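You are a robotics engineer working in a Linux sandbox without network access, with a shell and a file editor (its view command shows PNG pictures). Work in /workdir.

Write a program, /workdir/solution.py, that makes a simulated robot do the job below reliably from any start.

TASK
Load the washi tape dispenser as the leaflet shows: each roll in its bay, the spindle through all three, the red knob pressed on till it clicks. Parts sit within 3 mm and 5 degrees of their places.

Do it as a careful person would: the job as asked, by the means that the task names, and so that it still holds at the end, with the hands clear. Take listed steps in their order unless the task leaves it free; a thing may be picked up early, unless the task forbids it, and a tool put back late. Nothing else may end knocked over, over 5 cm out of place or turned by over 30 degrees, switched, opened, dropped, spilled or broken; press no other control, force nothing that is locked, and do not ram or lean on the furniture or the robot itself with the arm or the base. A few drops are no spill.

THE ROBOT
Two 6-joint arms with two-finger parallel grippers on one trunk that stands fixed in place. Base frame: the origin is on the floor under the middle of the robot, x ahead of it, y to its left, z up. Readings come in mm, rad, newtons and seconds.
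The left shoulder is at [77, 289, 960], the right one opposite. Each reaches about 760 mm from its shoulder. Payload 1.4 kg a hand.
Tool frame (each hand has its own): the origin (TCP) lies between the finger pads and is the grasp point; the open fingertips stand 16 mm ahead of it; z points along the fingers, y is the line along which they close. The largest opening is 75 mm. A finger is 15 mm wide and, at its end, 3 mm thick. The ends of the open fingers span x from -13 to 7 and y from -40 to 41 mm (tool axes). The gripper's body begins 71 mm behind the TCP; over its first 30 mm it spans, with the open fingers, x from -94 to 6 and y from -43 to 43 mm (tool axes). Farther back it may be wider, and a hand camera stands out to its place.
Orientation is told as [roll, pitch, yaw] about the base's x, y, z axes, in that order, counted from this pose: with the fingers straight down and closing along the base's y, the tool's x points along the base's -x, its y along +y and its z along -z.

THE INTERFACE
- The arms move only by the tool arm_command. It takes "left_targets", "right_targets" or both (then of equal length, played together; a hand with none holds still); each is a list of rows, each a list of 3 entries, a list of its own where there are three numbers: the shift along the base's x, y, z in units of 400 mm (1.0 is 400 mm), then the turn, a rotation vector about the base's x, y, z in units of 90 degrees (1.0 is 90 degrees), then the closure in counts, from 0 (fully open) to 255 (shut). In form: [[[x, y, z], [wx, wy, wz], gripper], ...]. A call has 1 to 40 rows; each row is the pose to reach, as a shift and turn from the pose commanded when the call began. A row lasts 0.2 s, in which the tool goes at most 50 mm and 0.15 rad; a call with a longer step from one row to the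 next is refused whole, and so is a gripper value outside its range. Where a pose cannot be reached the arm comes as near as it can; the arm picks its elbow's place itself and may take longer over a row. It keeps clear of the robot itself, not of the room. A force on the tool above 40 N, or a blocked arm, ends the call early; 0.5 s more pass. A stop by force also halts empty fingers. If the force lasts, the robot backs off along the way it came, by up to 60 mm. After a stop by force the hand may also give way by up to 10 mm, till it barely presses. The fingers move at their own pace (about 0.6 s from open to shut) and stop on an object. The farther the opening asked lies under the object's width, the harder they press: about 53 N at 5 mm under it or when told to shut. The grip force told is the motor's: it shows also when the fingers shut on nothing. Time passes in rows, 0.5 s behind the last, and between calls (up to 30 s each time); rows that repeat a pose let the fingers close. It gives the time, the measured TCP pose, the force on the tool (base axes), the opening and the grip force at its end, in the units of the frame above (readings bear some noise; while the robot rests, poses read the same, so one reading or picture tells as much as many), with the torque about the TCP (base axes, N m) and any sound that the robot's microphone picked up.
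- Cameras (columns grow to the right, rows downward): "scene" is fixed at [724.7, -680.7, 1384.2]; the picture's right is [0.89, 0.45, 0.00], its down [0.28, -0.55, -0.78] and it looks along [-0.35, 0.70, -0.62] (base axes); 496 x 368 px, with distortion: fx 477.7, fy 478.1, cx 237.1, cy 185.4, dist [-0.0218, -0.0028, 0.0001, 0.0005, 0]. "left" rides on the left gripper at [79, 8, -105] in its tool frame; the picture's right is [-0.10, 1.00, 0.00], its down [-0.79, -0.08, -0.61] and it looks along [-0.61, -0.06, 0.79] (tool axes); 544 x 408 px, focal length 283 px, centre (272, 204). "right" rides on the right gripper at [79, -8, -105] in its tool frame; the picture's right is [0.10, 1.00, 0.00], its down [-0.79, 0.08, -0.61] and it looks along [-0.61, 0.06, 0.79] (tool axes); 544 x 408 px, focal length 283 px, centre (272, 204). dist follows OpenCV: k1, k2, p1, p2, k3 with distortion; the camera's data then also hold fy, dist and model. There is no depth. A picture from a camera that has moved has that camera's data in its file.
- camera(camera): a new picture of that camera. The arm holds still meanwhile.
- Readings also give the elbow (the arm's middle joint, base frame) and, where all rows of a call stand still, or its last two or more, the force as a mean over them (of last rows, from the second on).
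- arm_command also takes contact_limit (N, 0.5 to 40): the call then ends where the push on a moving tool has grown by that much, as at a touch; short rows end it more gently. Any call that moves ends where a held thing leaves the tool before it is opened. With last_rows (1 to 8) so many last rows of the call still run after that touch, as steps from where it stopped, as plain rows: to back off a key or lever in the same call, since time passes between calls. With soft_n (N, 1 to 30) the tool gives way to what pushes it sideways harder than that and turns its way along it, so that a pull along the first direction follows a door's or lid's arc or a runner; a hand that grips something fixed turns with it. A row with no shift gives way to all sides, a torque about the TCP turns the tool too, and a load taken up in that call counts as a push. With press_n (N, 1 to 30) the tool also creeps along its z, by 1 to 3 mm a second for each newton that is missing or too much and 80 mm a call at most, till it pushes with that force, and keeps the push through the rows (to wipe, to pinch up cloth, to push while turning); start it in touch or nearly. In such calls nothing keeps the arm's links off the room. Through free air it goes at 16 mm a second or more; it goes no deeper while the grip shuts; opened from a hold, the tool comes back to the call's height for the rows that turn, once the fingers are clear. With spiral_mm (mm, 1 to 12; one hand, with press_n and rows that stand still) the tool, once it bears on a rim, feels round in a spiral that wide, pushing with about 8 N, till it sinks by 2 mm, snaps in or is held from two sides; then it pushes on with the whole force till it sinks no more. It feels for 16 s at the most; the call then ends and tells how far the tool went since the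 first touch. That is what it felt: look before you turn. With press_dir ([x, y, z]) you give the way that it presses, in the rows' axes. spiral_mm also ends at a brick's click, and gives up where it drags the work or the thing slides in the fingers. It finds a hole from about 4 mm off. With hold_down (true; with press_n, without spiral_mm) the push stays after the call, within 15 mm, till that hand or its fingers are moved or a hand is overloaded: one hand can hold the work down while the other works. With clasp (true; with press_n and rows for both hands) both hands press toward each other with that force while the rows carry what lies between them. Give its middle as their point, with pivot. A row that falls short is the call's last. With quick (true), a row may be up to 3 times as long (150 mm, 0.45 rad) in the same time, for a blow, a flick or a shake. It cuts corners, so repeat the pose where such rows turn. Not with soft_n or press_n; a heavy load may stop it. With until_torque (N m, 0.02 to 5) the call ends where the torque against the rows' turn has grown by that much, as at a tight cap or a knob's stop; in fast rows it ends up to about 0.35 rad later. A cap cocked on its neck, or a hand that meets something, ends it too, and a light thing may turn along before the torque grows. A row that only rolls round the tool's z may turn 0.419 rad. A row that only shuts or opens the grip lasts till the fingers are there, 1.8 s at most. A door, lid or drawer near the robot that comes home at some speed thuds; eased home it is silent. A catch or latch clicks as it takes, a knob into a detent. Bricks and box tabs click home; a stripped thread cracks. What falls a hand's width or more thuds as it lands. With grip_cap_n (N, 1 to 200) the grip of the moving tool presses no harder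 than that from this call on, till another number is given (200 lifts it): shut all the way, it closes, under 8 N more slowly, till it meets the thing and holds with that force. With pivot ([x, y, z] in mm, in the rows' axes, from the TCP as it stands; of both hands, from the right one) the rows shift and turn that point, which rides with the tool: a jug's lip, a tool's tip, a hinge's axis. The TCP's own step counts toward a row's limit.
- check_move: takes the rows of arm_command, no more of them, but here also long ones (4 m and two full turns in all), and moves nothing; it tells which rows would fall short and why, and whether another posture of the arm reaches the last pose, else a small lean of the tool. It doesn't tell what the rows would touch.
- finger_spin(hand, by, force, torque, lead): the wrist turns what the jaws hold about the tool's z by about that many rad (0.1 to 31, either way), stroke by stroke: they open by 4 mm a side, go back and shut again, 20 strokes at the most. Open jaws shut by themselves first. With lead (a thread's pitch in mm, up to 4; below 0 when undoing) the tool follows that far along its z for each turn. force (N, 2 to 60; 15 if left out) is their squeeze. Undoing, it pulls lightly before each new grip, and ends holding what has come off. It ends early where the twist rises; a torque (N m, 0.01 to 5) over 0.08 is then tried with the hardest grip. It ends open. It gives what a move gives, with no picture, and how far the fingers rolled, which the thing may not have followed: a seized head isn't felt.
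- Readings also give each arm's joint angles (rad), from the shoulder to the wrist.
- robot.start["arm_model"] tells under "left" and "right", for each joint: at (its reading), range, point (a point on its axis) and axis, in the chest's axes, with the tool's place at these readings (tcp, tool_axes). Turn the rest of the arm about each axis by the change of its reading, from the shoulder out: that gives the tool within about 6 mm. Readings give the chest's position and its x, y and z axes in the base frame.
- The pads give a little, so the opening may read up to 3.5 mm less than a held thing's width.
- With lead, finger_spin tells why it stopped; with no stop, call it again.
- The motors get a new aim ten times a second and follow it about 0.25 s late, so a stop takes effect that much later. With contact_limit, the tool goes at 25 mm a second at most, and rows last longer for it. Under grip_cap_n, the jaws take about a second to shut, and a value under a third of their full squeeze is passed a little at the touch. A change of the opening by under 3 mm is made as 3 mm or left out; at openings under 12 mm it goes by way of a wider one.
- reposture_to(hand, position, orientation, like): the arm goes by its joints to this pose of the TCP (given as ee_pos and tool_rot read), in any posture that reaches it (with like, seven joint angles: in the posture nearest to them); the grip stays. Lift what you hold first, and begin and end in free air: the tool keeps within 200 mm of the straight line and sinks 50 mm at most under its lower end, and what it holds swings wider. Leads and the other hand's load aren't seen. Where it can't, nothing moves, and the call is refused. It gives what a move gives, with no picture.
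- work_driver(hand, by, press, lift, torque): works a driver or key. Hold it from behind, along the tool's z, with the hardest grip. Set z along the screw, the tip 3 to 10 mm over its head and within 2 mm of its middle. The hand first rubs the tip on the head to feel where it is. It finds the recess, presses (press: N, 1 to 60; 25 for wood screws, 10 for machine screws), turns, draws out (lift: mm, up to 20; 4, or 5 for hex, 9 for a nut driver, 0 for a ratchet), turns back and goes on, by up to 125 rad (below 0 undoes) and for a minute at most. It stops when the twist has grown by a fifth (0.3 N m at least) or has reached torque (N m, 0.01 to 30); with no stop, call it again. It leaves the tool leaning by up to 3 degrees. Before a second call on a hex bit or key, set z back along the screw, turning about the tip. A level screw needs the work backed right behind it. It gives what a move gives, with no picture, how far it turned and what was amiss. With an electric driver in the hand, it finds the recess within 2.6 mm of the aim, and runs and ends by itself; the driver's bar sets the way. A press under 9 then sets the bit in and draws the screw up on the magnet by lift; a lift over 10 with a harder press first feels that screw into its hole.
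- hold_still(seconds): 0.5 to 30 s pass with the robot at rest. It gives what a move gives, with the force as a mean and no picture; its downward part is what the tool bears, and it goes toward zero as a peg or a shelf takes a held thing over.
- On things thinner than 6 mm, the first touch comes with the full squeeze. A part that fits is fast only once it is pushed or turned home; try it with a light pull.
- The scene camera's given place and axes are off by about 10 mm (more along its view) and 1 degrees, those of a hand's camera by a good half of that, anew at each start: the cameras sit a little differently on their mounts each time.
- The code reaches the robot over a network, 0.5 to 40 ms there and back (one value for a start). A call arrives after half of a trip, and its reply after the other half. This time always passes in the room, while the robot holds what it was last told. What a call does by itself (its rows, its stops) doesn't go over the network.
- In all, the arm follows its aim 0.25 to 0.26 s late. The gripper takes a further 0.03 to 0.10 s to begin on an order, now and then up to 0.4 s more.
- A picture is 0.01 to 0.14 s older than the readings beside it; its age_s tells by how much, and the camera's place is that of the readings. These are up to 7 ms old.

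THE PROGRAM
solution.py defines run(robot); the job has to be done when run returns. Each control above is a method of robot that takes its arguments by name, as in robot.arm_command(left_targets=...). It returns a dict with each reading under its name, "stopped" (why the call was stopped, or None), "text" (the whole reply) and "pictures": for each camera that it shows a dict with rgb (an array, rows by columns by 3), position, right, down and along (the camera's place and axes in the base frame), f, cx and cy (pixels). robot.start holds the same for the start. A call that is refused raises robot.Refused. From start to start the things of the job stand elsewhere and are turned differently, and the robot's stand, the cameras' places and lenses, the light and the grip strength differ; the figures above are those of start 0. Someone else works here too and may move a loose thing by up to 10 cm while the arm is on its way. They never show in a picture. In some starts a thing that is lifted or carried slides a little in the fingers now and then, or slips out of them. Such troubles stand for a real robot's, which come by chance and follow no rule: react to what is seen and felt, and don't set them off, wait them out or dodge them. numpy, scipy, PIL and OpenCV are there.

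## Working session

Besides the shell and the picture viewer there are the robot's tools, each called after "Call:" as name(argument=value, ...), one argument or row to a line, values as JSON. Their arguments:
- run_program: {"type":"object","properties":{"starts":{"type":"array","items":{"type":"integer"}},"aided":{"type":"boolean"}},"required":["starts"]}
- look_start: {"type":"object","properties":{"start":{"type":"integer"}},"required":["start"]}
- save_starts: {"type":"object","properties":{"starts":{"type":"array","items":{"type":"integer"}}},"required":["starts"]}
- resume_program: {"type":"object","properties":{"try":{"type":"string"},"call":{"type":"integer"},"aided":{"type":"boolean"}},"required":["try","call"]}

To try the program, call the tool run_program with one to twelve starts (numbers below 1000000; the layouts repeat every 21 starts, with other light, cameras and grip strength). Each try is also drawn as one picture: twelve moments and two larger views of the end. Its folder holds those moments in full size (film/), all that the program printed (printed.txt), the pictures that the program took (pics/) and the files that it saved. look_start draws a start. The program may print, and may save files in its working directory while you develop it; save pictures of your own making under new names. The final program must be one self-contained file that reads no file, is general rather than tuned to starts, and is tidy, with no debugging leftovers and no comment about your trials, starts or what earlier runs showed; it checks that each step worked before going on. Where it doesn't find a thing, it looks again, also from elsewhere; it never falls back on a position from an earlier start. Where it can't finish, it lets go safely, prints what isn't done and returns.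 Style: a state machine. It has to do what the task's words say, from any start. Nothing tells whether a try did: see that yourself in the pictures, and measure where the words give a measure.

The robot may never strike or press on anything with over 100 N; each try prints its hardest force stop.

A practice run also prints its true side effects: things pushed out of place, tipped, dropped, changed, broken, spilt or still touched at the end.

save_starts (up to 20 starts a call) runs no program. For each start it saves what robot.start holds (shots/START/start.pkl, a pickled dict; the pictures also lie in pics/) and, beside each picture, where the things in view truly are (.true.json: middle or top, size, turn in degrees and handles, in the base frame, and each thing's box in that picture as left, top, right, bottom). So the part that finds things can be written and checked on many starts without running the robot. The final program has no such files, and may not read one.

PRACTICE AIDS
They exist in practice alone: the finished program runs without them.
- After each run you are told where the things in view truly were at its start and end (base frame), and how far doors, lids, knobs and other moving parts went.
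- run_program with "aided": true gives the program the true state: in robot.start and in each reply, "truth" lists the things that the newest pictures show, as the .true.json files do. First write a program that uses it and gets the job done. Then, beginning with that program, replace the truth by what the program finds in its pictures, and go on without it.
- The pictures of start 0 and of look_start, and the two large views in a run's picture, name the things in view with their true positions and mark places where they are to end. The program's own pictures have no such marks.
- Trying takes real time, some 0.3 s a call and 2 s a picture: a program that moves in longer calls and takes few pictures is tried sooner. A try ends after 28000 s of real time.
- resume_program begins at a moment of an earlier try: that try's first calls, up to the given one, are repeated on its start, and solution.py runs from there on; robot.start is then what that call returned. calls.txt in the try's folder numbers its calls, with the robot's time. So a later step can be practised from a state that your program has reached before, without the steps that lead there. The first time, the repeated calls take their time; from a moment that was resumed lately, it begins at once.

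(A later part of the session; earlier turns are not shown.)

```bash
cd /workdir; cat src/h_work.py src/i_job.py | head -c 29500
```

```text
# ---------------------------------------------------------------- skills

STAND_WEIGHT, STAND_MIDDLE = 5.8, (0, 0, 15)
LIFT = 45.0
SPAN = SHAFT_LENGTH + (HEAD_LENGTH + KNOB_LENGTH) / 2       # from the head's middle to the seated knob's
FLEX = 0.68                                 # mm for each newton that the hands press together with
# A roll comes down clear of its neighbours: its heights over the seat, and its offsets along the axis there.
DESCENT = (68, 55, 32)
ENTRY = {"teal": (5, 5, 2), "pink": (2, 2, 0), "yellow": (-2.3, -2.3, -2)}


class Changed(Exception):
    """Things aren't as the plan took them to be."""


class Worker(Body):
    """Looks, takes things and puts them down."""

    def __init__(self, robot):
        super().__init__(robot)
        self.world = Planner(self.arms)
        self.stand, self.other = self.world.stand, self.world.other
        self.views = []                     # the newest pictures
        self.alarms = Counter()             # how often each thing was missed

    def picture(self, arm):
        return View(self.robot.camera(camera=arm.hand)["pictures"][arm.hand], arm, self.arms)

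    def look(self, arms, things):
        """Refine the poses of the things from new pictures; tells the best score of each that was in sight."""
        for arm in self.arms:
            self.world.age(arm, arm.q)
        self.views, scores = [self.picture(arm) for arm in arms], {}
        #D before=snap(self)
        for view in self.views:
            for thing in things:
                score = self.world.track(view, thing)
                #D note_track(self,view,thing,score)
                if score is not None:
                    scores[thing] = max(score, scores.get(thing, 0))
        #D note_look(self,before,things)
        return scores

    def confirm(self, arms, *things, hidden=False):
        """See that the things are in their places. With `hidden`, or in a hand, they may be out of sight."""
        scores = self.look(arms, things)
        for thing in things:
            if scores.get(thing, hidden or isinstance(thing.parent, Arm)) < Scene.SEEN:
                raise Changed(f"the {thing.name} isn't where it was expected")

    def watch(self, arm, *things):
        """See these things and look over all others, since they may have been moved meanwhile."""
        world = self.world
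        before = {t: world.pose(t) for t in world.known() if t.parent is None}
        scores = self.look([arm, self.other(arm)], world.known())
        for thing in things:
            if scores.get(thing, 0) < Scene.SEEN:
                self.alarms[thing] += 1
                raise Changed(f"the {thing.name} isn't where it was expected")
        for other, M in before.items():
            score = scores.get(other, 1) if self.alarms[other] < 3 else 1
            missing = score < Scene.SURE and not world.find_again(other, self.views, score) and score < 0.15
            if missing or np.linalg.norm((world.pose(other) - M)[:2, 3]) > 20:
                self.alarms[other] += 1
                raise Changed(f"the {other.name} isn't where it was")

    def go(self, arm, goal, width=None):
        """Travel to these joint angles, while the fingers open to this width. An idle arm makes way."""
        world, other, span = self.world, self.other(arm), max(arm.width, width or 0)
        if np.abs(goal - arm.q).max() < 0.02:
            if width is not None and arm.closure != closure_for(width):
                self.set_fingers(arm, width)
            return
        route, parked = world.route(arm, goal, span, other.q), world.parked(other)
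        if route.ease < GOOD + 0.3 and not world.held(other) and np.abs(parked - other.q).max() > 0.1:
            first, then = world.route(other, parked, other.width, arm.q), world.route(arm, goal, span, parked)
            if first.safe and first.cost + then.cost < route.cost + 500 and then.ease > route.ease:
                #D say('go',other.hand,len(first.path),round(first.ease,1),'makes way',round(route.ease,1))
                self.follow({other: first.path}, FAST)
                route = then
        #D say('go',arm.hand,len(route.path),round(route.ease,1))
        if not route.safe:
            raise Changed("there is no free way")
        arm.closure = arm.closure if width is None else closure_for(width)
        self.follow({arm: route.path}, FAST if route.ease > FAIR else 0.6 * FAST)

    def park(self, arm):
        self.go(arm, self.world.parked(arm), 75)

    def miss(self, arm, M):
        distance, angle = gap(arm.tool(), M)
        return np.hypot(distance, 50 * angle)

    def glide(self, arm, M, speed=SLOW, within=0.0, free=True):
        """Go straight to a pose. With `within`, make up for what the joints fall short by."""
        for attempt in range(4):
            path = arm.joints(line(arm.tool(), M, 5))
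            if free and arm.room(path[-1]) < min(-0.3, arm.room(arm.q)):
                raise Changed("a pose is out of reach")
            self.follow({arm: path}, GENTLE if attempt else speed, free=free)
            #D say('  glide',arm.hand,attempt,'miss %.1f'%self.miss(arm,M),M[:3,3]-arm.tool()[:3,3])
            if not 0 < within < self.miss(arm, M):
                return
            if self.miss(arm, M) > (8 if attempt > 1 else 12):
                raise Changed("something is in the way")

    def reach_for(self, move, watchful=True):
        """Bring the open fingers round a thing, by sight."""
        arm, thing, world = move.arm, move.thing, self.world
        marks = [self.stand] if thing.parent is self.stand else []

        def tool(height):
            return above(world.pose(thing) @ move.spin @ move.grip, height)
        self.go(arm, arm.joints(tool(HOVER)), WIDTHS[thing.name] + OPENING)
        if watchful:
            self.watch(arm, thing)
        else:
            self.confirm([arm], *marks, thing)
        for height, within in ((24, 2), (0, 1.5)):
            self.glide(arm, tool(height), within=within)
            self.confirm([arm], *marks, thing, hidden=True)
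        if self.miss(arm, tool(0)) > 1.5:
            self.glide(arm, tool(0), GENTLE, 1)

    def clasp(self, move):
        """Shut the fingers on a thing, which they centre between them."""
        arm, thing, world = move.arm, move.thing, self.world
        place = inv(arm.tool()) @ world.pose(thing) @ move.spin
        self.set_fingers(arm, 0)
        #D say('clasp',thing.name,arm.width,untwist(place@move.grip)*[1,1,1,57,57,57])
        off = untwist(place @ move.grip) * [1, 0, 1, 0, 1, 0]
        world.put(thing, arm.tool() @ twist(off) @ inv(move.grip), (1, 0.4, 1), (DEG, 2 * DEG, DEG), arm)
        thing.handled = True
        arm.push_point = apply(thing.origin, [STAND_MIDDLE if thing is self.stand else (0, 0, 0)])[0]
        self.check_hold(arm)

    def holds(self, arm):
        return -6 < arm.width - WIDTHS[self.world.held(arm).name] < 3

    def check_hold(self, arm):
        if not self.holds(arm):
            raise Changed(f"the {self.world.held(arm).name} isn't held well")

    def lift(self, arm, height=LIFT):
        if self.world.held(arm) is self.stand:
            self.bear({arm: STAND_WEIGHT * UP})
        self.glide(arm, shift(0, 0, height) @ arm.tool())
        self.check_hold(arm)

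    def pick_up(self, move):
        """Lift what has been clasped. If it is caught on something, put it back and let go."""
        arm, thing, rest = move.arm, move.thing, move.arm.tool()
        self.lift(arm)
        if arm.tool()[2, 3] - rest[2, 3] < LIFT - 18:
            self.glide(arm, rest, free=False)
            self.let_go(arm, WIDTHS[thing.name])
            self.world.lose(thing)
            raise Changed(f"the {thing.name} doesn't come up")
        self.confirm([arm], thing)

    def holding(self, move, M):
        """The tool's pose that brings what it holds to M."""
        place = move.thing.origin
        return M @ inv(place if move.thing is self.stand else spun(place, inv(move.grip)[:3, 1]))

    def loading_pose(self, move, place):
        return self.holding(move, self.world.pose(self.stand) @ place)

    def let_go(self, arm, width):
        if arm.push.any():
            self.bear({arm: np.zeros(3)})
        self.set_fingers(arm, width + OPENING - 3)

    def withdraw(self, arm, height=LIFT):
        self.glide(arm, above(arm.tool(), height))

    def leave_in_stand(self, arm):
        """Let go of a part that has reached its seat, or is threaded, and take the hand away."""
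        world, part = self.world, self.world.held(arm)
        place = seats(part.name)[0]
        if part.name not in ROLLS:
            place = place @ shift(-max(world.shortfall(part), -2), 0, 0)
        self.let_go(arm, WIDTHS[part.name])
        world.put(part, world.pose(self.stand) @ place, (1.5, 0.7, 0.7), (0, 0.7 * DEG, 0.7 * DEG), self.stand)
        self.withdraw(arm)

    def lay_down(self, move):
        """Set the held thing down on the table, or as near to that as the fingers allow."""
        arm, thing, world = move.arm, move.thing, self.world
        height, hand = move.end[2, 3] - world.table, hand_spheres(arm.width)

        def tool(over):
            M = self.holding(move, pose(move.end[:3, :3], [*move.end[:2, 3], height]))
            lowest = (apply(M, hand[:, :3])[:, 2] - hand[:, 3]).min()
            return shift(0, 0, world.table + over + max(0, 1 - lowest)) @ M
        self.park(self.other(arm))
        self.go(arm, arm.joints(tool(40)))
        self.check_hold(arm)
        self.watch(arm, thing)
        self.glide(arm, tool(10), within=2)
        self.confirm([arm], thing)
        self.glide(arm, tool(-1), GENTLE, free=False)
        self.let_go(arm, WIDTHS[thing.name])
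        world.lay(thing, pose(move.end[:3, :3], [*world.pose(thing)[:2, 3], world.table + height]), 3, 3 * DEG)
        self.withdraw(arm)
        self.confirm([arm], thing)

    def bring(self, move, place, within, arms):
        """Bring the held part to a place in the stand's frame, by sight. `within` gives what may be
        left along the stand's axes in mm, and of the angle."""
        arm, thing, world = move.arm, move.thing, self.world
        for attempt in range(5):
            self.glide(arm, self.loading_pose(move, place), within=min(within[:3]))
            self.check_hold(arm)
            self.confirm(arms, self.stand, thing)
            now = world.in_stand(thing)
            off = np.abs([*(now - place)[:3, 3], np.linalg.norm(np.cross(now[:3, 0], place[:3, 0]))]) / within
            #D say('bring',thing.name,place[:3,3],'off',(now-place)[:3,3],'%.1f'%(off[3]*within[3]*57),'in hand',untwist(spun(thing.origin,inv(move.grip)[:3,1])@move.grip)*[1,1,1,57,57,57])
            if off.max() < 1 + 0.2 * attempt:
                return
        if off.max() > 2.5:
            raise Changed(f"the {thing.name} can't be lined up")

    def arrive(self, move, start, entry, middle, toward, weights):
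        """Carry the part to `start`, in the stand's frame. The other hand's camera takes a place from which
        it sees the part at `entry`, and where it is clear of the way to the seat and up from there."""
        world, arm, other = self.world, move.arm, self.other(move.arm)
        self.go(arm, arm.joints(self.loading_pose(move, start)))
        self.check_hold(arm)
        stand = world.pose(self.stand)
        start, entering, seated = (self.loading_pose(move, place) for place in (start, entry, move.end))
        way = [above(seated, LIFT), *line(entering, seated, 30), *line(entering, start, 30), entering]
        beside, things = arm.joints(np.array(way)), [(move.thing, stand @ entry), (self.stand, stand)]
        self.go(other, world.viewpoint(other, stand @ shift(*middle), toward, weights, beside, things), 75)
        self.watch(arm, self.stand, move.thing)
        if not world.can_load(move):
            raise Changed(f"the {move.thing.name} can't be loaded as it is held")

    def working_in(self, move, place, radius, nod):
        """Joint angles that take the held part to a place in the stand's frame, circling."""
        goal = self.world.pose(self.stand) @ place
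        now = spun(self.world.pose(move.thing), goal[:3, 1])
        return [move.arm.joints(self.holding(move, M)) for M in circling(now, goal, radius, nod)]

    def squeeze(self, paths, force, rows=8):
        """Take both hands along their paths, while they come to push toward each other with this force."""
        axis = self.world.pose(self.stand)[:3, 0]
        self.follow(paths, GENTLE, {self.left: force * axis, self.right: -force * axis}, rows, free=False)

    def clicked(self):
        return "snap" in self.heard or "click" in self.heard


# ---------------------------------------------------------------- the job

# Poses to look from, for the left hand: azimuth, tilt and place of the tool.
OVERVIEW = [(-8, 0, (300, 130, 1010)), (-8, 24, (350, 140, 1030)), (-8, 46, (340, 150, 1050))]
ELSEWHERE = [(-60, 5, (400, 220, 930)), (20, -15, (330, 110, 930)), (-25, 10, (450, 100, 940))]
PATIENCE = 14                               # troubles before the job is given up


class Job(Worker):
    """The state machine: each state is a method that returns the next one, or None at the end."""

    def __init__(self, robot):
        super().__init__(robot)
        self.parts = [t for t in self.world.things.values() if t is not self.stand]     # in the leaflet's order
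        self.spindle, self.knob = self.parts[-2:]
        self.move = self.source = None      # the move under way, and the place that its thing was taken from
        self.backing = None                 # the right hand's grip on the head, while the knob is pressed on
        self.shifts, self.searches = Counter(), Counter()
        self.choices = self.troubles = 0
        self.setbacks = 0                   # troubles of the move under way

    def run(self):
        state = self.survey
        while state:
            #D note_state(self,state)
            try:
                state = state()
            except (Changed, Stopped, self.robot.Refused) as trouble:
                #D say('TROUBLE',trouble)
                print(f"{state.__name__}: {trouble}")
                self.troubles, self.setbacks = self.troubles + 1, self.setbacks + 1
                self.world.shyness = min(self.world.shyness + 10 * isinstance(trouble, Barred), 20)
                state = None if state == self.release else self.recover if self.troubles < PATIENCE + 2 else self.release
        for part in self.parts:
            if not self.done(part):
                print(f"Not done: the {part.name}{' roll' * (part.name in ROLLS)} isn't in its place.")

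    def done(self, part):
        return self.world.loaded(part) and (part is not self.knob or self.clicked())

    def before_pin(self, by):
        return self.move.end @ shift(-PIN_LENGTH - by, 0, 0)

    def scout(self, lookouts):
        """Pictures from these poses, by the hands that are free."""
        world, views = self.world, []
        for azimuth, tilt, (x, y, z) in lookouts:
            for arm in (a for a in self.arms if not world.held(a)):
                goal = arm.joints(pose(hand_turn(arm.side * azimuth * DEG, tilt * DEG), (x, arm.side * y, z)))
                if world.ease_at(arm, goal[None], 75, {}, None, [self.other(arm).q])[0] > GOOD:
                    with suppress(Changed):
                        self.go(arm, goal, 75)
                        views.append(self.picture(arm))
        return views

    def view_stand(self):
        """Pictures of the stand from near by, by the hands that are free."""
        world, views = self.world, []
        for arm in (a for a in self.arms if not world.held(a)):
            target = world.pose(self.stand) @ shift(-25 * arm.side, *AXIS + [0, 30])
            self.go(arm, world.viewpoint(arm, target, (-0.3 * arm.side, -0.4, 1), (3, 1, 1)), 75)
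            views.append(self.picture(arm))
            self.park(arm)
        return views

    def locate(self, views):
        """Check where the things are, and search for those that aren't there."""
        world = self.world
        for thing in world.things.values():
            if thing in world.known() and not isinstance(thing.parent, Arm) and not self.is_there(thing, views):
                world.lose(thing)
            if thing.origin is None:
                world.find(thing, views)
        world.note_rest()

    def is_there(self, thing, views):
        """Whether a thing is seen at its place, or else near it on the table."""
        world, before = self.world, self.world.save()
        score = world.judge(thing, views, unseen=1)
        if score > (0.33 if thing.parent is None else 0.2):
            return True
        world.restore(before)
        dimly_seen = score > 0.22 and self.alarms[thing] < 2
        return thing.parent is None and (world.find_again(thing, views, score) or dimly_seen)

    # states

    def survey(self):
        """Look over the table, and learn how the cameras sit and what colour they give it."""
        world, views = self.world, []
        for azimuth, tilt, (x, y, z) in OVERVIEW:
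            self.follow({a: [a.joints(pose(hand_turn(a.side * azimuth * DEG, tilt * DEG), (x, a.side * y, z)))]
                         for a in self.arms}, FAST)
            views += [self.picture(arm) for arm in self.arms]
        for arm in self.arms:
            locate_camera(arm, [v for v in views if v.arm is arm])
        world.set_white(views)
        if not world.find(self.stand, views) and not world.find(self.stand, views + self.scout(ELSEWHERE[:2])):
            print("The stand isn't to be seen.")
            return None
        world.find_leaflet(views)
        world.map_table(views)
        for part in self.parts:
            world.find(part, views)
        world.map_table(views)
        world.note_rest()
        return self.choose

    def search(self):
        """Look again; from elsewhere if something is still missing, and closely at what lies on the stand."""
        world = self.world
        missing = [t for t in self.parts if t not in world.known() and not t.handled]
        views = [self.picture(arm) for arm in self.arms] + self.scout(OVERVIEW[:2])
        self.locate(views)
        if len(world.known()) < len(world.things):
            for arm in filter(world.held, self.arms):
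                self.go(arm, world.aside(arm))
                views += [self.picture(arm)] + self.scout(OVERVIEW[:2])
            views += self.scout(ELSEWHERE)
            self.locate(views)
        inside = [t for t in world.known() if t.parent is self.stand and not world.threaded(t)]
        close = self.view_stand() if inside else []
        for part in inside:
            if world.judge(part, close, unseen=1) < 0.62 or not world.loaded(part):
                world.find(part, views + close, world.middle(part))
        world.claim(t for t in missing if t in world.known())
        self.searches.update(t for t in world.things.values() if t not in world.known())
        return self.choose

    def choose(self):
        world = self.world
        #D report(self)
        part = next((p for p in self.parts if not self.done(p)), None)
        for thing in (t for t in world.things.values() if t not in world.known()):
            if self.searches[thing] < (2 if thing in (part, self.stand) else 1):
                return self.search
        self.choices += 1
        if self.stand.origin is None or part and part.origin is None or self.choices > 3 * PATIENCE:
            return self.give_up
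        if any(map(world.held, self.arms)):
            return self.go_on
        if part is None:
            return self.inspect
        self.move, self.setbacks = world.next_move(part, self.shifts), 0
        return self.fetch if self.move else self.give_up

    def fetch(self):
        move, world = self.move, self.world
        arm, thing = move.arm, move.thing
        threaded = thing.parent is self.stand and world.threaded(thing)
        self.park(self.other(arm))
        self.reach_for(move)
        self.source = world.middle(thing)
        world.note_rest()
        self.clasp(move)
        if not threaded:
            self.pick_up(move)
        return self.delivery()

    def delivery(self):
        if not self.move.loads:
            return self.set_down
        return {self.spindle: self.thread_spindle, self.knob: self.offer_knob}.get(self.move.thing, self.seat_roll)

    def go_on(self):
        """After a setback, deliver what the hand holds if that can still be done, and else lay it down."""
        move, world = self.move, self.world
        if not move.loads or self.setbacks > 2 or not world.can_load(move) or world.unsettled():
            self.move = world.laying(move, self.source)
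        return self.delivery()

    def set_down(self):
        self.lay_down(self.move)
        self.shifts[self.move.thing] += 1
        return self.choose

    def seat_roll(self):
        move, world = self.move, self.world
        arm, roll = move.arm, move.thing
        high, over, near = (shift(x, 0, z) @ move.end for x, z in zip(ENTRY[roll.name], DESCENT))
        middle = ROLLS[roll.name][1], AXIS[0], 55
        self.arrive(move, high, move.end, middle, (0.2 * move.end[0, 0], -0.5, 1), (8, 0.3, 0.3))
        self.bring(move, over, (1.2, 3, 3, 2 * DEG), self.arms)
        self.bring(move, near, (2, 2, 3, 2 * DEG), self.arms)
        for back, drop in ((0.8, 7), (1.8, 9), (0, 11)):        # a leaning hand jams only on the ridge ahead of it
            low, last = (shift(0, 0, z) @ move.end @ shift(-back, 0, 0) for z in (17, 1))
            self.bring(move, low, (1, 1.5, 2.5, 1.2 * DEG), self.arms)
            self.glide(arm, self.loading_pose(move, last), GENTLE, free=False)
            self.confirm(self.arms, self.stand, roll)
            #D say('before release',world.in_stand(roll)[:3,3]-move.end[:3,3])
            if world.misfit(roll)[0] < drop:
                break
        else:
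            raise Changed(f"the {roll.name} roll doesn't go down into its bay")
        self.leave_in_stand(arm)
        self.confirm(self.arms, self.stand, roll)
        #D say('seated',roll.name,roll.origin[:3,3]-move.end[:3,3],roll.origin[:3,0]*57)
        return self.choose

    def thread_spindle(self):
        move, world, arm, spindle = self.move, self.world, self.right, self.spindle
        length = SHAFT_LENGTH + PIN_LENGTH

        def short(by):
            return move.end @ shift(-by, 0, 0)
        if world.shortfall(spindle) > length:
            self.arrive(move, shift(0, 0, LIFT) @ short(TRAVEL), short(TRAVEL), (70, *AXIS), (-0.2, -1, 0.6), (3, 1, 3))
            self.bring(move, short(TRAVEL), (2, 2, 2, 1.5 * DEG), self.arms)
            self.bring(move, short(length + 3), (1.5, 1, 1, 1 * DEG), self.arms)
        for by, tight in ((102, False), (85, True), (55, False), (20, False), (0, True)):
            for push in (1.0, 2.0, 2.8) if tight else (0, 1.0, 2.0):
                if world.shortfall(spindle) > by + 2.5:
                    path = self.working_in(move, short(by), 0, (push > 0) * (0.4 + 0.3 * push) * DEG)
                    self.follow({arm: path}, GENTLE, {arm: -push * world.pose(self.stand)[:3, 0]}, 8, free=False)
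                    self.confirm(self.arms, self.stand, spindle)
                    #D say('insert',by,push,world.in_stand(spindle)[:3,3]-short(by)[:3,3],world.in_stand(spindle)[:3,0]*57,world.pose(self.stand)[:2,3],heading(world.pose(self.stand))*57.3)
            if world.shortfall(spindle) > by + THREADED["spindle"] - 1:
                raise Changed("the spindle doesn't go in")
        self.leave_in_stand(arm)
        self.confirm(self.arms, self.stand, spindle)
        #D say('seated spindle',spindle.origin[:3,3]-move.end[:3,3],spindle.origin[:3,0]*57)
        return self.choose

    def offer_knob(self):
        """Line the knob up with the pin, and take hold of the spindle's head to back it."""
        move, world = self.move, self.world
        apart = not world.threaded(self.knob)
        if apart:
            start = shift(0, 0, LIFT) @ self.before_pin(15)
            self.arrive(move, start, self.before_pin(0), (-65, *AXIS), (0, -1, 1), (5, 0.5, 0.5))
            self.bring(move, self.before_pin(9), (2, 1.5, 1.5, 1.2 * DEG), self.arms)
        self.backing = world.regrip(self.spindle, [self.left.joints(self.loading_pose(move, move.end))])
        self.reach_for(self.backing, watchful=False)
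        self.clasp(self.backing)
        return self.engage_knob if apart else self.press_knob

    def engage_knob(self):
        """Work the knob onto the pin lightly. Where it meets the pin's end instead, line it up anew."""
        world, left, right = self.world, self.left, self.right
        for force, radius in ((2.5, 0.7), (2, 1.2), (1.5, 2.2), (2.5, 3)):
            self.confirm([right], self.stand, self.spindle)
            self.bring(self.move, self.before_pin(3), (2, 0.6, 0.6, 1.2 * DEG), [left])
            self.squeeze({left: self.working_in(self.move, self.move.end, radius, 0),
                          right: self.working_in(self.backing, self.backing.end, 0, 0.3 * radius * DEG)}, force, 20)
            left_to_go = gap(world.pose(self.knob), world.pose(self.spindle))[0] + FLEX * force - SPAN
            #D say('engage',force,'left to go %.1f'%left_to_go,world.in_stand(self.knob)[:3,3],world.in_stand(self.spindle)[:3,3])
            if left_to_go < 4.5:
                return self.press_knob
            self.bear({arm: np.zeros(3) for arm in self.arms})
        raise Changed("the knob doesn't go onto the pin")

    def press_knob(self):
        """Press the knob and the spindle's head together till it clicks."""
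        world, left, right = self.world, self.left, self.right
        goals = {move.arm: [move.arm.joints(self.loading_pose(move, move.end))] for move in (self.move, self.backing)}
        for peak in (20, 24, 28, 32):
            if not self.clicked():
                with suppress(Stopped):     # the robot eases off by itself where a push seems to be blocked
                    self.squeeze(goals, 10)
                    #D say('press',peak,world.in_stand(self.knob)[:3,3],world.in_stand(self.spindle)[:3,3],left.force,right.force)
                    self.surge(peak / 10)
        self.squeeze(goals, 0.5, 10)
        if not self.clicked():
            raise Changed("the knob doesn't click")
        self.leave_in_stand(left)
        self.follow({right: goals[right]}, GENTLE, {right: -1.2 * world.pose(self.stand)[:3, 0]}, 4, free=False)
        self.leave_in_stand(right)
        return self.choose

    def inspect(self):
        """See that every part sits in its place, and take the hands away."""
        world = self.world
        for arm in self.arms:
            self.park(arm)
        views = self.view_stand()
        for thing in world.things.values():
            world.judge(thing, views)
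            #D if thing is not self.stand: say('final',thing.name,world.in_stand(thing)[:3,3]-seats(thing.name)[0][:3,3],'%.1f'%(world.misfit(thing)[1]*57))
        return None if all(map(self.done, self.parts)) else self.choose

    def recover(self):
        """Get the hands out of harm's way with what they still hold."""
        world = self.world
        for arm in (a for a in self.arms if world.held(a) and not self.holds(a)):
            world.lose(world.held(arm))
        pushing = {arm: np.zeros(3) for arm in self.arms if arm.push.any() and world.held(arm) is not self.stand}
        if pushing:
            self.bear(pushing)
        for arm in self.arms:
            thing = world.held(arm)
            short = world.shortfall(thing) if thing in (self.spindle, self.knob) and self.stand in world.known() else np.inf
            if thing is None and arm.closure == 255 and arm.width > 3:
                self.let_go(arm, arm.width)
            elif self.clicked() if thing is self.knob else short < THREADED["spindle"]:
                self.leave_in_stand(arm)
            elif short < (TRAVEL if thing is self.spindle else PIN_LENGTH + 10):
                back = (TRAVEL if thing is self.spindle else PIN_LENGTH + 10) - short
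                self.glide(arm, pose(p=-back * world.pose(thing)[:3, 0]) @ arm.tool(), 2 * GENTLE, free=False)
            height = world.table + 115 - arm.tool()[2, 3]
            if height > 10 or world.held(arm) is self.stand:
                with suppress(Barred, Changed):
                    (self.lift if world.held(arm) else self.withdraw)(arm, max(height, 0))
        return self.search if self.troubles < PATIENCE else self.give_up

    def give_up(self):
        """Lay down what a hand holds, and take the hands away."""
        world = self.world
        if any(map(world.held, self.arms)):
            self.lay_down(world.laying(self.move, self.source))
        for arm in self.arms:
            self.park(arm)

    def release(self):
        """Where nothing else works, lower what a hand holds till it meets something, and let go."""
        world = self.world
        for arm in filter(world.held, self.arms):
            load = world.held(arm)
            path = arm.joints(pose(p=np.outer(np.arange(0, -300, -3), UP)) @ arm.tool())
            touch = np.argmax(world.ease_at(arm, path, arm.width, {load: None}, load) < 0)
            with suppress(Stopped):
                self.follow({arm: path[:touch + 1]}, SLOW, free=False)
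            self.let_go(arm, arm.width)
            world.lose(load)
    
```

```bash
cd /workdir; cat src/h_work.py src/i_job.py | tail -c +29501
```

```text
        self.withdraw(arm, 80)


def run(robot):
    Job(robot).run()
```

```bash
cd /workdir; cat src/e_world.py src/f_scene.py
```

```text
# ---------------------------------------------------------------- what is where

FLAT = pose(about(1, np.pi / 2))            # a part lying with its x downward
HALF_TURN = pose(about(2, np.pi))


class Thing:
    def __init__(self, name, solid, slot):
        self.name, self.solid, self.slot = name, solid, slot
        self.parent = None                  # the table, an arm or the stand
        self.origin = None                  # pose in the parent's frame; None while it is not found
        self.handled = False
        self.lost = None                    # the place over which it was last known to be


class Estimate:
    """Kalman filter over the errors of both arms, the table's height and the poses of the things."""

    ARM_SPREAD = np.r_[np.array([0.7, 0.7, 0.7, 2.5, 2, 3]) * DEG, 15, 8, 8, [0.6 * DEG] * 3]
    TIP_SPREAD = np.array([3.5, 8, 3.0])                    # of the fingertips' place as the arms stand at first
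    PLAY = np.r_[[1.1] * 3, [0.4 * DEG] * 3]                # the part of an arm's error that changes as it moves
    TABLE = 36

    def __init__(self, arms):
        self.arms = list(arms)
        solids = {"stand": stand_solid(), **{name: roll_solid(ROLLS[name][0]) for name in ROLLS},
                  "spindle": spindle_solid(), "knob": knob_solid()}
        self.things = {n: Thing(n, s, np.arange(6) + 37 + 6 * i) for i, (n, s) in enumerate(solids.items())}
        self.stand = self.things["stand"]
        self.x = np.zeros(37 + 6 * len(solids))
        self.x[self.TABLE] = 740
        self.P = np.diag(np.r_[np.tile(np.r_[self.ARM_SPREAD, self.PLAY], 2), 15, np.ones(6 * len(solids))] ** 2)
        self.slots = {arm: np.arange(18) + 18 * i for i, arm in enumerate(self.arms)}
        self.last_q = {arm: arm.q for arm in self.arms}
        for arm, k in self.slots.items():
            J = np.array([(arm.tool(error=e) - arm.tool())[:3, 3] / 1e-6 for e in 1e-6 * np.eye(18)]).T
            P = self.P[np.ix_(k, k)]
            self.P[np.ix_(k, k)] = np.linalg.inv(np.linalg.inv(P) + J.T @ np.diag(self.TIP_SPREAD ** -2) @ J)

    @property
    def table(self):
        return self.x[self.TABLE]

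    def save(self):
        return self.x.copy(), self.P.copy(), dict(self.last_q), [(t.parent, t.origin) for t in self.things.values()]

    def restore(self, state):
        self.x, self.P, self.last_q = state[0].copy(), state[1].copy(), dict(state[2])
        for thing, place in zip(self.things.values(), state[3]):
            thing.parent, thing.origin = place
        for arm in self.arms:
            arm.error = self.x[self.slots[arm]]

    def frame(self, parent, x):
        if parent is None:
            return shift(0, 0, x[self.TABLE])
        return parent.tool(error=x[self.slots[parent]]) if isinstance(parent, Arm) else self.pose(parent, x)

    def pose(self, thing, x=None):
        x = self.x if x is None else x
        return self.frame(thing.parent, x) @ thing.origin @ twist(x[thing.slot])

    def put(self, thing, M, shifts, turns, parent=None):
        """Set a thing's pose anew, with its uncertainty along and about the parent's axes."""
        thing.parent, thing.origin = parent, inv(self.frame(parent, self.x)) @ M
        self.x[thing.slot] = self.P[thing.slot] = self.P[:, thing.slot] = 0
        self.loosen(thing, shifts, turns)

    def lay(self, thing, M, shift_by, turn_by):
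        self.put(thing, M, (shift_by, shift_by, 0.15), (0.1 * DEG, 0.1 * DEG, turn_by))

    def doubt(self, thing, shifts, turns):
        R = np.kron(np.eye(2), thing.origin[:3, :3])
        return R.T @ np.diag(np.r_[shifts, turns] ** 2.0) @ R

    def loosen(self, thing, shifts, turns):
        self.P[np.ix_(thing.slot, thing.slot)] += self.doubt(thing, shifts, turns)

    def loosen_arm(self, arm):
        k = self.slots[arm]
        self.P[k, k] += np.r_[0.1 * self.ARM_SPREAD, 1.5 * self.PLAY] ** 2

    def age(self, arm, q):
        """Forget as much of the arm's play as it has moved."""
        keep = np.exp(-np.abs(q - self.last_q[arm]).max() / 0.6 - 0.01)
        k = self.slots[arm][12:]
        self.x[k] *= keep
        self.P[k] *= keep
        self.P[:, k] *= keep
        self.P[k, k] += (1 - keep ** 2) * self.PLAY ** 2
        self.last_q[arm], arm.error = q, self.x[self.slots[arm]]

    def expect(self, view, thing):
        """The thing's pose in the camera's frame and its derivative by the state."""
        def relative(x):
            return inv(view.camera(x[self.slots[view.arm]])) @ self.pose(thing, x)
        used, link = [self.TABLE, *self.slots[view.arm]], thing
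        while isinstance(link, Thing):
            used, link = used + [*link.slot], link.parent
        M, J = relative(self.x), np.zeros((6, len(self.x)))
        for i in {*used, *self.slots.get(link, [])}:
            D = inv(M) @ relative(self.x + 1e-6 * (np.arange(len(self.x)) == i))
            J[:, i] = np.array([*D[:3, 3], D[2, 1], D[0, 2], D[1, 0]]) / 1e-6
        return M, J

    def innovation(self, thing, expected, J, fit):
        """Gain terms of a fit, and how surprising it is."""
        M, H, g = fit[:3]
        ray = np.r_[inv(M)[:3, 3] * 0.005, 0, 0, 0]
        spin = 0.2 * DEG if thing is self.stand else 3.0
        floor = np.diag(np.r_[[np.linalg.norm(ray) / 5] * 3, spin, 0.2 * DEG, 0.2 * DEG] ** 2) + np.outer(ray, ray)
        residual = g + H @ untwist(inv(expected) @ M)
        soften = np.linalg.inv(np.eye(6) + H @ (J @ self.P @ J.T + floor))
        miss = np.linalg.solve(H + 1e-3 * np.diag([1, 1, 1, 300, 300, 300]), residual)
        return soften @ H, soften @ residual, miss @ soften @ H @ miss

    def update(self, thing, expected, J, fit):
        H, g, _ = self.innovation(thing, expected, J, fit)
        K = self.P @ J.T
        self.x += K @ g
        self.P -= K @ H @ K.T
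        self.P = (self.P + self.P.T) / 2
        for other in self.things.values():
            if other.origin is not None:
                other.origin = other.origin @ twist(self.x[other.slot])
                self.x[other.slot] = 0
        for arm in self.arms:
            arm.error = self.x[self.slots[arm]]


def resting_poses(name):
    """The ways in which a thing can lie on the table, at the origin; the usual one comes first."""
    def turned(count, M, full=2):
        return list(pose(about(2, np.arange(count) * full * np.pi / count)) @ M)
    if name == "stand":
        return [turned(24, np.eye(4))]
    if name == "spindle":
        middle = shift(-SHAFT_LENGTH / 2, 0, 0)
        lean = pose(about(1, (HEAD_RADIUS - SHAFT_RADIUS) / SHAFT_LENGTH))
        return [turned(36, shift(0, 0, REST_HEIGHT) @ middle), turned(24, middle @ shift(0, 0, HEAD_RADIUS) @ lean)]
    if name == "knob":
        up = shift(0, 0, KNOB_LENGTH / 2)
        return [[up @ FLAT], [up @ inv(FLAT)], turned(12, shift(0, 0, KNOB_RADIUS))]
    return [[shift(0, 0, ROLLS[name][0] / 2) @ FLAT], turned(6, shift(0, 0, ROLL_RADIUS), 1)]


def slanted_poses(name):
    """Poses for a part that has fallen onto something, with its axis in all likely directions."""
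    count, low, high = {"spindle": (150, -0.55, 0.55), "knob": (60, -1, 1)}.get(name, (50, 0, 1))
    turns = about(2, 2.39996 * np.arange(count)) @ about(1, np.arcsin(np.linspace(low, high, count)))
    return pose(turns) @ shift(-SHAFT_LENGTH / 2 * (name == "spindle"), 0, 0)


def seats(name):
    """Where a part belongs, in the stand's frame."""
    if name == "spindle":
        return [shift(OUTER + HEAD_LENGTH / 2, *AXIS) @ HALF_TURN]
    if name == "knob":
        return [shift(OUTER - SHAFT_LENGTH - KNOB_LENGTH / 2, *AXIS)]
    return [shift(ROLLS[name][1], *AXIS) @ turn for turn in (np.eye(4), HALF_TURN)]


def distance_from(cells):
    """Negative inside."""
    outside, inside = (cv2.distanceTransform(np.uint8(c), cv2.DIST_L2, 5).clip(max=250) for c in (~cells, cells))
    return CELL * (outside - inside)


def look_up(cells, points):
    i, j = (((points[..., k] - GRID[0, 0, k]) / CELL + 0.5).astype(int).clip(0, cells.shape[k] - 1) for k in (0, 1))
    return cells[i, j]


class Scene(Estimate):
    """Finds and follows the things in pictures, and maps the leaflet and the free table."""

    SIZES = {"stand": (120, 120), "spindle": (125, 15), "knob": (30, 30), **dict.fromkeys(ROLLS, (50, 50))}
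    LEAN = np.tan(20 * DEG)                 # of the leaflet
    SEEN, SURE = 0.25, 0.42                 # least score of a fit that is expected, and of one that isn't
    NARROW, WIDE = (2.5, 1.7, 1.1, 0.8, 0.8), (4, 3, 2, 1.3, 0.8, 0.8)     # reach of a fit's rounds, in pixels
    FOUND = {"stand": 0.42, "spindle": 0.44, "knob": 0.55, **dict.fromkeys(ROLLS, 0.35)}    # in a search

    def __init__(self, arms):
        super().__init__(arms)
        self.leaflet = None                 # direction away from the robot, and the distance of its foot
        self.inland = np.full(GRID.shape[:2], 999.0)        # distance from the edge of the table
        self.open = np.full(GRID.shape[:2], 999.0)          # distance from things that aren't the job's

    def known(self):
        return [t for t in self.things.values()
                if t.origin is not None and (t.parent is not self.stand or self.stand.origin is not None)]

    def covers(self, view, thing=None):
        """Everything else that may hide a thing in this view."""
        back, out = inv(view.camera()), []
        for arm, q, width in view.postures:
            margin = 0.3 if thing and thing.parent is arm else 1.2 if arm is view.arm else 2.5
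            out.append((hand_solid(round(width), arm is not view.arm), back @ arm.tool(q), margin))
            if arm is not view.arm:
                out += [(solid, back @ M, 0.0) for solid, M in zip(LIMBS, arm.limbs(q))]
        return out + [(t.solid, back @ self.pose(t), 0.0) for t in self.known() if t is not thing]

    def set_white(self, views):
        """The table is the least warm of the bright surfaces below the cameras."""
        for arm in self.arms:
            pixels = []
            for v in (v for v in views if v.arm is arm):
                clear = v.from_above(v.clear_of(self.covers(v)), self.table) > 0.99
                near = (np.abs(GRID - [480, 0]) < [180, 250]).all(-1)
                pixels.append(v.from_above(v.image, self.table)[clear & near])
            pixels = np.vstack(pixels)
            pixels = pixels[(pixels.mean(1) > np.percentile(pixels.mean(1), 30)) & (pixels.max(1) < 250)]
            order = np.argsort(pixels[:, 2] / pixels[:, 0])
            arm.white = np.median(pixels[order[int(0.75 * len(order)):int(0.95 * len(order))]], 0)

    def match(self, view, thing, start, expected, spread, others, blurs=NARROW):
        """Fit from this start; the score counts edges, colour and nearness to what is expected."""
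        fit = view.fit(thing.solid, start, expected, spread + np.diag([1e-2] * 3 + [1e-6] * 3), others, blurs)
        if fit is None:
            return 0, None
        patch = view.patch(thing, fit[0], others)
        colours = np.maximum(view.colour(thing.name), 0.5 * view.unclear())
        colour = view.sample(colours, patch[None]).mean() if len(patch) > 4 else 0
        mask = view.silhouette(thing.solid, fit[0])
        around = cv2.dilate(mask, np.ones((11, 11))) > cv2.dilate(mask, np.ones((3, 3)))
        outside = view.colour(thing.name)[around].mean()
        score = fit[3] - 0.4 * max(0, 0.65 - colour + outside)
        return score - (self.wrong_face(view, fit[0], others) if thing.name == "knob" else 0), fit

    def wrong_face(self, view, M, others):
        """How much the knob's face that is in sight speaks against its pose: only the front has a dark hole."""
        facing = unit(inv(M)[:3, 3])[0]
        rings = [apply(M, np.c_[np.full(12, np.sign(facing) * KNOB_LENGTH / 2), circle(r, 12)]) for r in (3, 9.5)]
        rings = [view.project(ring[view.sees(ring, others)]) for ring in rings]
        if abs(facing) < 0.4 or min(map(len, rings)) < 6:
            return 0
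        middle, rim = (np.median(view.sample(view.image, ring[None])[..., 0]) + 1 for ring in rings)
        return 0.2 * (middle > 0.9 * rim) if facing > 0 else np.clip(1.6 - 2 * middle / rim, 0, 0.7)

    def track(self, view, thing, least=0.3):
        """Refine a thing's pose from a view and tell the score, or None if it should be out of sight."""
        self.age(view.arm, view.q)
        others = self.covers(view, thing)
        expected = inv(view.camera()) @ self.pose(thing)
        length = view.outline(thing.solid, expected, others)[3].sum()
        whole = thing.solid.visible(inv(expected)[:3, 3])[:, 13].sum() * view.f[0] / np.linalg.norm(expected[:3, 3])
        if length < max(40, 0 if thing.name == "spindle" and thing.parent else 0.75 * least * whole):
            return None
        expected, J = self.expect(view, thing)
        nudge = self.nudge(thing)
        spread = J @ self.P @ J.T + self.doubt(thing, *nudge)
        reach = 2.5 * np.sqrt(np.trace(spread[:3, :3]) / 2) * view.f[0] / np.linalg.norm(expected[:3, 3])
        starts = expected, view.slide(thing, expected, others, min(reach, 40))[1]
        score, fit = max((self.match(view, thing, M, expected, spread, others) for M in starts),
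                         key=lambda m: m[0] - 0.002 * min(self.innovation(thing, expected, J, m[1])[2], 50) if m[1] else -1)
        if score < {None: self.SURE + 0.1, view.arm: self.SEEN + 0.08}.get(thing.parent, -9):
            wide = self.cast_about(view, thing, expected, 9 * spread, others)
            if wide[0] > max(self.SURE, score + 0.1):
                score, fit = wide
        if score < self.SEEN:
            return score
        before = self.P.copy()
        for _ in range(6 if score > self.SURE else 2):
            if self.innovation(thing, expected, J, fit)[2] < 20:
                self.update(thing, expected, J, fit)
                return score
            #D say('    loosen',thing.name,view.arm.hand,untwist(inv(expected)@fit[0])*[1,1,1,57,57,57])
            self.loosen(thing, *nudge)
            if thing.parent is not view.arm:
                self.loosen_arm(view.arm)
        self.P = before
        return 0

    def cast_about(self, view, thing, expected, spread, others):
        """The best fit a little way off what is expected, also nearer or farther."""
        far = np.linalg.norm(expected[:3, 3])
        slid = [view.slide(thing, pose(p=expected[:3, 3] * d / far) @ expected, others, 16 * view.f[0] / far)
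                for d in (-16, -8, 0, 8, 16)]
        return max((self.match(view, thing, M, expected, spread, others, self.WIDE)
                    for _, M in sorted(slid, key=lambda s: -s[0])[:2]), key=lambda m: m[0])

    def nudge(self, thing):
        """How far a thing may have slid unnoticed, along and about its parent's axes."""
        if thing.parent is None:
            rise = 2.5 if thing.name == "spindle" else 0.1
            return (3, 3, rise), (0.5 * rise * DEG, 0.5 * rise * DEG, 3 * DEG)
        if thing.parent is self.stand:
            return (1.5, 0.7, 0.7), (0, 1.5 * DEG, 1.5 * DEG)
        return (1.5, 0.5, 1.5), (0.5 * DEG, 3 * DEG, 0.5 * DEG)

    def before_leaflet(self, points):
        away, foot = self.leaflet
        back = np.minimum(self.LEAN * (points[..., 2] - self.table), 165)       # higher up there is a wall
        return (foot + back - points[..., :2] @ away) / np.hypot(1, self.LEAN)

    def candidates(self, view, thing, fallen):
        """Points over the table where a patch of the thing's colour and size is seen."""
        clear, height = view.clear_of(self.covers(view, thing)), self.table + (fallen or 20)
        patch, table = (view.from_above(view.colour(n) * clear, height) for n in (thing.name, "table"))
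        length, width = np.array(self.SIZES[thing.name]) / CELL
        size, n = (length + width) / 2, int(length)
        cells, response = np.moveaxis(np.mgrid[-n:n + 1, -n:n + 1], 0, -1), 0
        for c, s in circle(1, 24)[:1 if length == width else 12]:
            u, v = cells @ [c, s] / length, cells @ [-s, c] / width
            core = (u * u + v * v < 0.3) if length == width else (np.abs(u) < 0.5) & (np.abs(v) < 0.5)
            rim = (cv2.dilate(np.uint8(core), np.ones((9, 9))) > 0) & ~core
            response = np.maximum(response, cv2.filter2D(patch, -1, core / core.sum() - 1.3 * rim / rim.sum()))
        if not fallen:
            response = response * (cv2.GaussianBlur(table, (0, 0), 0.3 * size + 3) / 0.25).clip(max=1)
        response = response * (self.inland > -10)
        peaks = (response == cv2.dilate(response, np.ones((int(size),) * 2))) & (response > 0.08)
        return [(r, view, spot) for r, spot in zip(response[peaks], GRID[peaks])]

    def suppose(self, thing, M, fallen):
        if fallen:
            self.put(thing, M, [18] * 3, [12 * DEG] * 3)
        else:
            self.lay(thing, M, 20, 12 * DEG)

    def guesses(self, thing, view, spot, fallen):
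        """Fits of the thing, in each way that it can lie, at a spot of one view."""
        self.age(view.arm, view.q)
        others, back, place = self.covers(view, thing), inv(view.camera()), shift(*spot, self.table + fallen)
        reach = (0.2 * self.SIZES[thing.name][0] + 8) * view.f[0] / np.linalg.norm((back @ place)[:3, 3])
        for poses in [slanted_poses(thing.name)] if fallen else resting_poses(thing.name):
            slid = [(*view.slide(thing, back @ G, others, reach), G) for G in place @ poses]
            for _, start, guess in sorted(slid, key=lambda s: -s[0])[:min(1 + len(poses) // 8, 6)]:
                self.suppose(thing, guess, fallen)
                expected, J = self.expect(view, thing)
                score, fit = self.match(view, thing, start, expected, J @ self.P @ J.T, others, self.WIDE)
                if score > self.FOUND[thing.name]:
                    seen, k = view.camera() @ fit[0], int(abs(guess[2, 0]) > 0.5)
                    yaw = np.arctan2(*seen[1::-1, k]) - np.arctan2(*guess[1::-1, k])
                    lying = pose(about(2, yaw) @ guess[:3, :3], [*seen[:2, 3], guess[2, 3]])
                    yield score, seen if fallen else lying, view, fit

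    def findings(self, thing, views, near, fallen=0):
        """Scores and states of the filter for poses at which a thing is seen to lie on the table, or
        on something else at about the height `fallen`. `near` may give a point that it can't be far from."""
        before, found = self.save(), []
        spots = [c for view in views for c in self.candidates(view, thing, fallen)]
        spots = sorted((c for c in spots if near is None or np.linalg.norm(c[2] - near) < 140), key=lambda c: -c[0])
        guesses = [g for _, view, spot in spots[:5] for g in self.guesses(thing, view, spot, fallen)]
        guesses.sort(key=lambda g: -g[0])
        self.restore(before)
        tried = []
        for score, M, view, fit in guesses:
            if len(tried) > (7 if fallen else 4) or score < guesses[0][0] - 0.2:
                break
            if any(np.abs((M - N)[:3, [0, 3]] / [0.2, 8]).max() < 1 for N in tried):
                continue
            tried.append(M)
            self.suppose(thing, M, fallen)
            self.age(view.arm, view.q)
            self.update(thing, *self.expect(view, thing), fit)
            scores = [score] + self.scores(thing, [v for v in views if v is not view], 0.6)
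            if fallen:
                self.settle(thing)
                scores = self.scores(thing, views, 0.45)
                doubt = 0.04 + 0.1 * max(0, self.overlap(thing) - 3)
            else:
                doubt = 0.05 * (not thing.handled and abs(M[2, 3] - self.table - resting_poses(thing.name)[0][0][2, 3]) > 4)
            found.append(((np.sum(scores) + 0.2) / (len(scores) + 0.5) - doubt, self.save()))
            #D say('  finding',thing.name,fallen,'%.2f'%found[-1][0],self.pose(thing)[:3,3].round(),self.pose(thing)[:3,0].round(1),np.array(scores)*10)
            self.restore(before)
        return [f for f in found if f[0] > self.FOUND[thing.name]]

    def settle(self, thing):
        """A fallen thing that touches the stand belongs to that."""
        if self.parted(thing, self.stand) < 5:
            self.put(thing, self.pose(thing), [3] * 3, [5 * DEG] * 3, self.stand)

    def parted(self, thing, other):
        return other.solid.distance(apply(inv(self.pose(other)) @ self.pose(thing), thing.solid.faces[:, :3])).min()

    def overlap(self, thing):
        """How far a thing is supposed to be inside something else, or above all that could bear it."""
        points = apply(self.pose(thing), thing.solid.edges[:, :3])
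        bottom = points[:, 2].min() - self.table
        nearest = min(self.parted(thing, other) for other in self.known() if other is not thing)
        return max(-bottom, -nearest, min(bottom - REST_HEIGHT, nearest) - 8, -10 - self.before_leaflet(points).min())

    def findings_in_stand(self, part, views):
        """The same for a part that has come into its seat, or part of the way."""
        before, found = self.save(), []
        for back in {"spindle": range(0, 80, 8), "knob": (0, 5)}.get(part.name, [0]):
            M = self.pose(self.stand) @ seats(part.name)[0] @ shift(-back, 0, 0)
            self.put(part, M, (2, 1, 1), (0, 1.5 * DEG, 1.5 * DEG), self.stand)
            found.append((self.judge(part, views), self.save()))
            self.restore(before)
        return [f for f in found if f[0] > 0.35]

    def find(self, thing, views, near=None, least=0.0):
        """Search these views for a thing. If it isn't found, it stays where it was thought to be."""
        may_have_fallen = thing.handled and (thing.origin is None or thing.parent is self.stand)
        before, thing.origin = self.save(), None
        found = self.findings(thing, views, near)
        if may_have_fallen and self.stand.origin is not None:
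            found += self.findings_in_stand(thing, views)
            for height in (58, 30):
                if not any(score > self.FOUND[thing.name] + 0.3 for score, _ in found):
                    found += self.findings(thing, views, thing.lost if near is None else near, height)
        score, state = max(found, key=lambda f: f[0], default=(least, None))
        #D say('find',thing.name,'%.2f'%score)
        self.restore(state if score > least else before)
        return score > least

    def find_again(self, thing, views, score):
        """Search round a thing's place, which has this score, for one that is clearly better."""
        return self.find(thing, views, self.middle(thing), score + 0.15)

    def middle(self, thing):
        return apply(self.pose(thing), thing.solid.edges[:, :3]).mean(0)[:2]

    def lose(self, thing):
        thing.lost, thing.origin = self.middle(thing), None

    def scores(self, thing, views, least):
        return [score for score in (self.track(view, thing, least) for view in views) if score is not None]

    def judge(self, thing, views, unseen=0):
        """Follow a thing through the views and tell how well they bear out its pose."""
        scores = self.scores(thing, views, 0.45)
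        #D say('judge',thing.name,np.array(scores)*10)
        return (np.sum(scores) + 0.1) / (len(scores) + 0.5) if scores else unseen

    def find_leaflet(self, views):
        """The leaning plane behind the stand on which the print agrees between the two cameras."""
        prints = []
        for v in views:
            clear, light = v.clear_of(self.covers(v)), np.log(v.image.mean(2) + 20)
            fine, coarse = (cv2.GaussianBlur(light * clear, (0, 0), s) / (cv2.GaussianBlur(clear, (0, 0), s) + 1e-3)
                            for s in (2, 9))
            prints.append((fine - coarse).clip(-0.25, 0.25) * clear)
        middle = self.pose(self.stand)[:2, 3]
        along, height = np.mgrid[-260:261:10, 20:280:10].reshape(2, -1)

        def best(angles, distances):
            scores = []
            for a in angles:
                away = distances[:, None] + height * self.LEAN
                flat = np.stack(np.broadcast_arrays(away, along, self.table + height), -1)
                points = apply(pose(about(2, a), [*middle, 0]), flat)
                left, right = (sum(v.at(p, points) for v, p in zip(views, prints) if v.arm is arm) for arm in self.arms)
                scores.append((left * right).sum(1))
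            i, j = np.unravel_index(np.argmax(scores), np.shape(scores))
            return angles[i], distances[j]
        angle, distance = best(np.arange(-80, 81, 4) * DEG, np.arange(30, 340, 8))
        angle, distance = best(angle + np.arange(-4, 5) * DEG, distance + np.arange(-10, 11, 2))
        away = np.array([np.cos(angle), np.sin(angle)])
        self.leaflet = away, middle @ away + distance

    def map_table(self, views):
        """The table is the plain grey area round the stand; what else stands on it is clutter."""
        grey = seen = 0
        for v in views:
            clear = v.clear_of(self.covers(v))
            soft = cv2.GaussianBlur(np.log(v.image.mean(2) + 20), (0, 0), 1)
            plain = np.hypot(cv2.Sobel(soft, -1, 1, 0), cv2.Sobel(soft, -1, 0, 1)) < 0.4
            grey = grey + v.from_above(v.colour("table") * plain * clear, self.table)
            seen = seen + v.from_above(clear, self.table)
        before = GRID @ self.leaflet[0] < self.leaflet[1]
        free = cv2.morphologyEx(np.uint8((grey > 0.45 * seen + 0.2) & before), cv2.MORPH_OPEN, np.ones((3, 3)))
        count, labels = cv2.connectedComponents(free)
        near = np.linalg.norm(GRID - self.pose(self.stand)[:2, 3], axis=2) < 250
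        sizes = np.bincount(labels[near & (free > 0)], minlength=count)
        cells = cv2.findNonZero(np.uint8(sizes[labels] > 0.15 * sizes.max()))
        top = cv2.fillConvexPoly(np.zeros_like(free), cv2.convexHull(cells), 1)
        self.inland = distance_from(top == 0)
        self.open = distance_from((self.inland > 12) & (grey < 0.4 * seen) & (seen > 0.5))
        self.claim(self.known())

    def claim(self, things):
        """What was seen at the places of these things isn't clutter."""
        ground, clutter = np.dstack([GRID, np.full(GRID.shape[:2], self.table + 20)]), self.open < 0
        for thing in things:
            clutter &= thing.solid.distance(apply(inv(self.pose(thing)), ground)) > 32
        self.open = distance_from(cv2.morphologyEx(np.uint8(clutter), cv2.MORPH_OPEN, np.ones((3, 3))) > 0)
```

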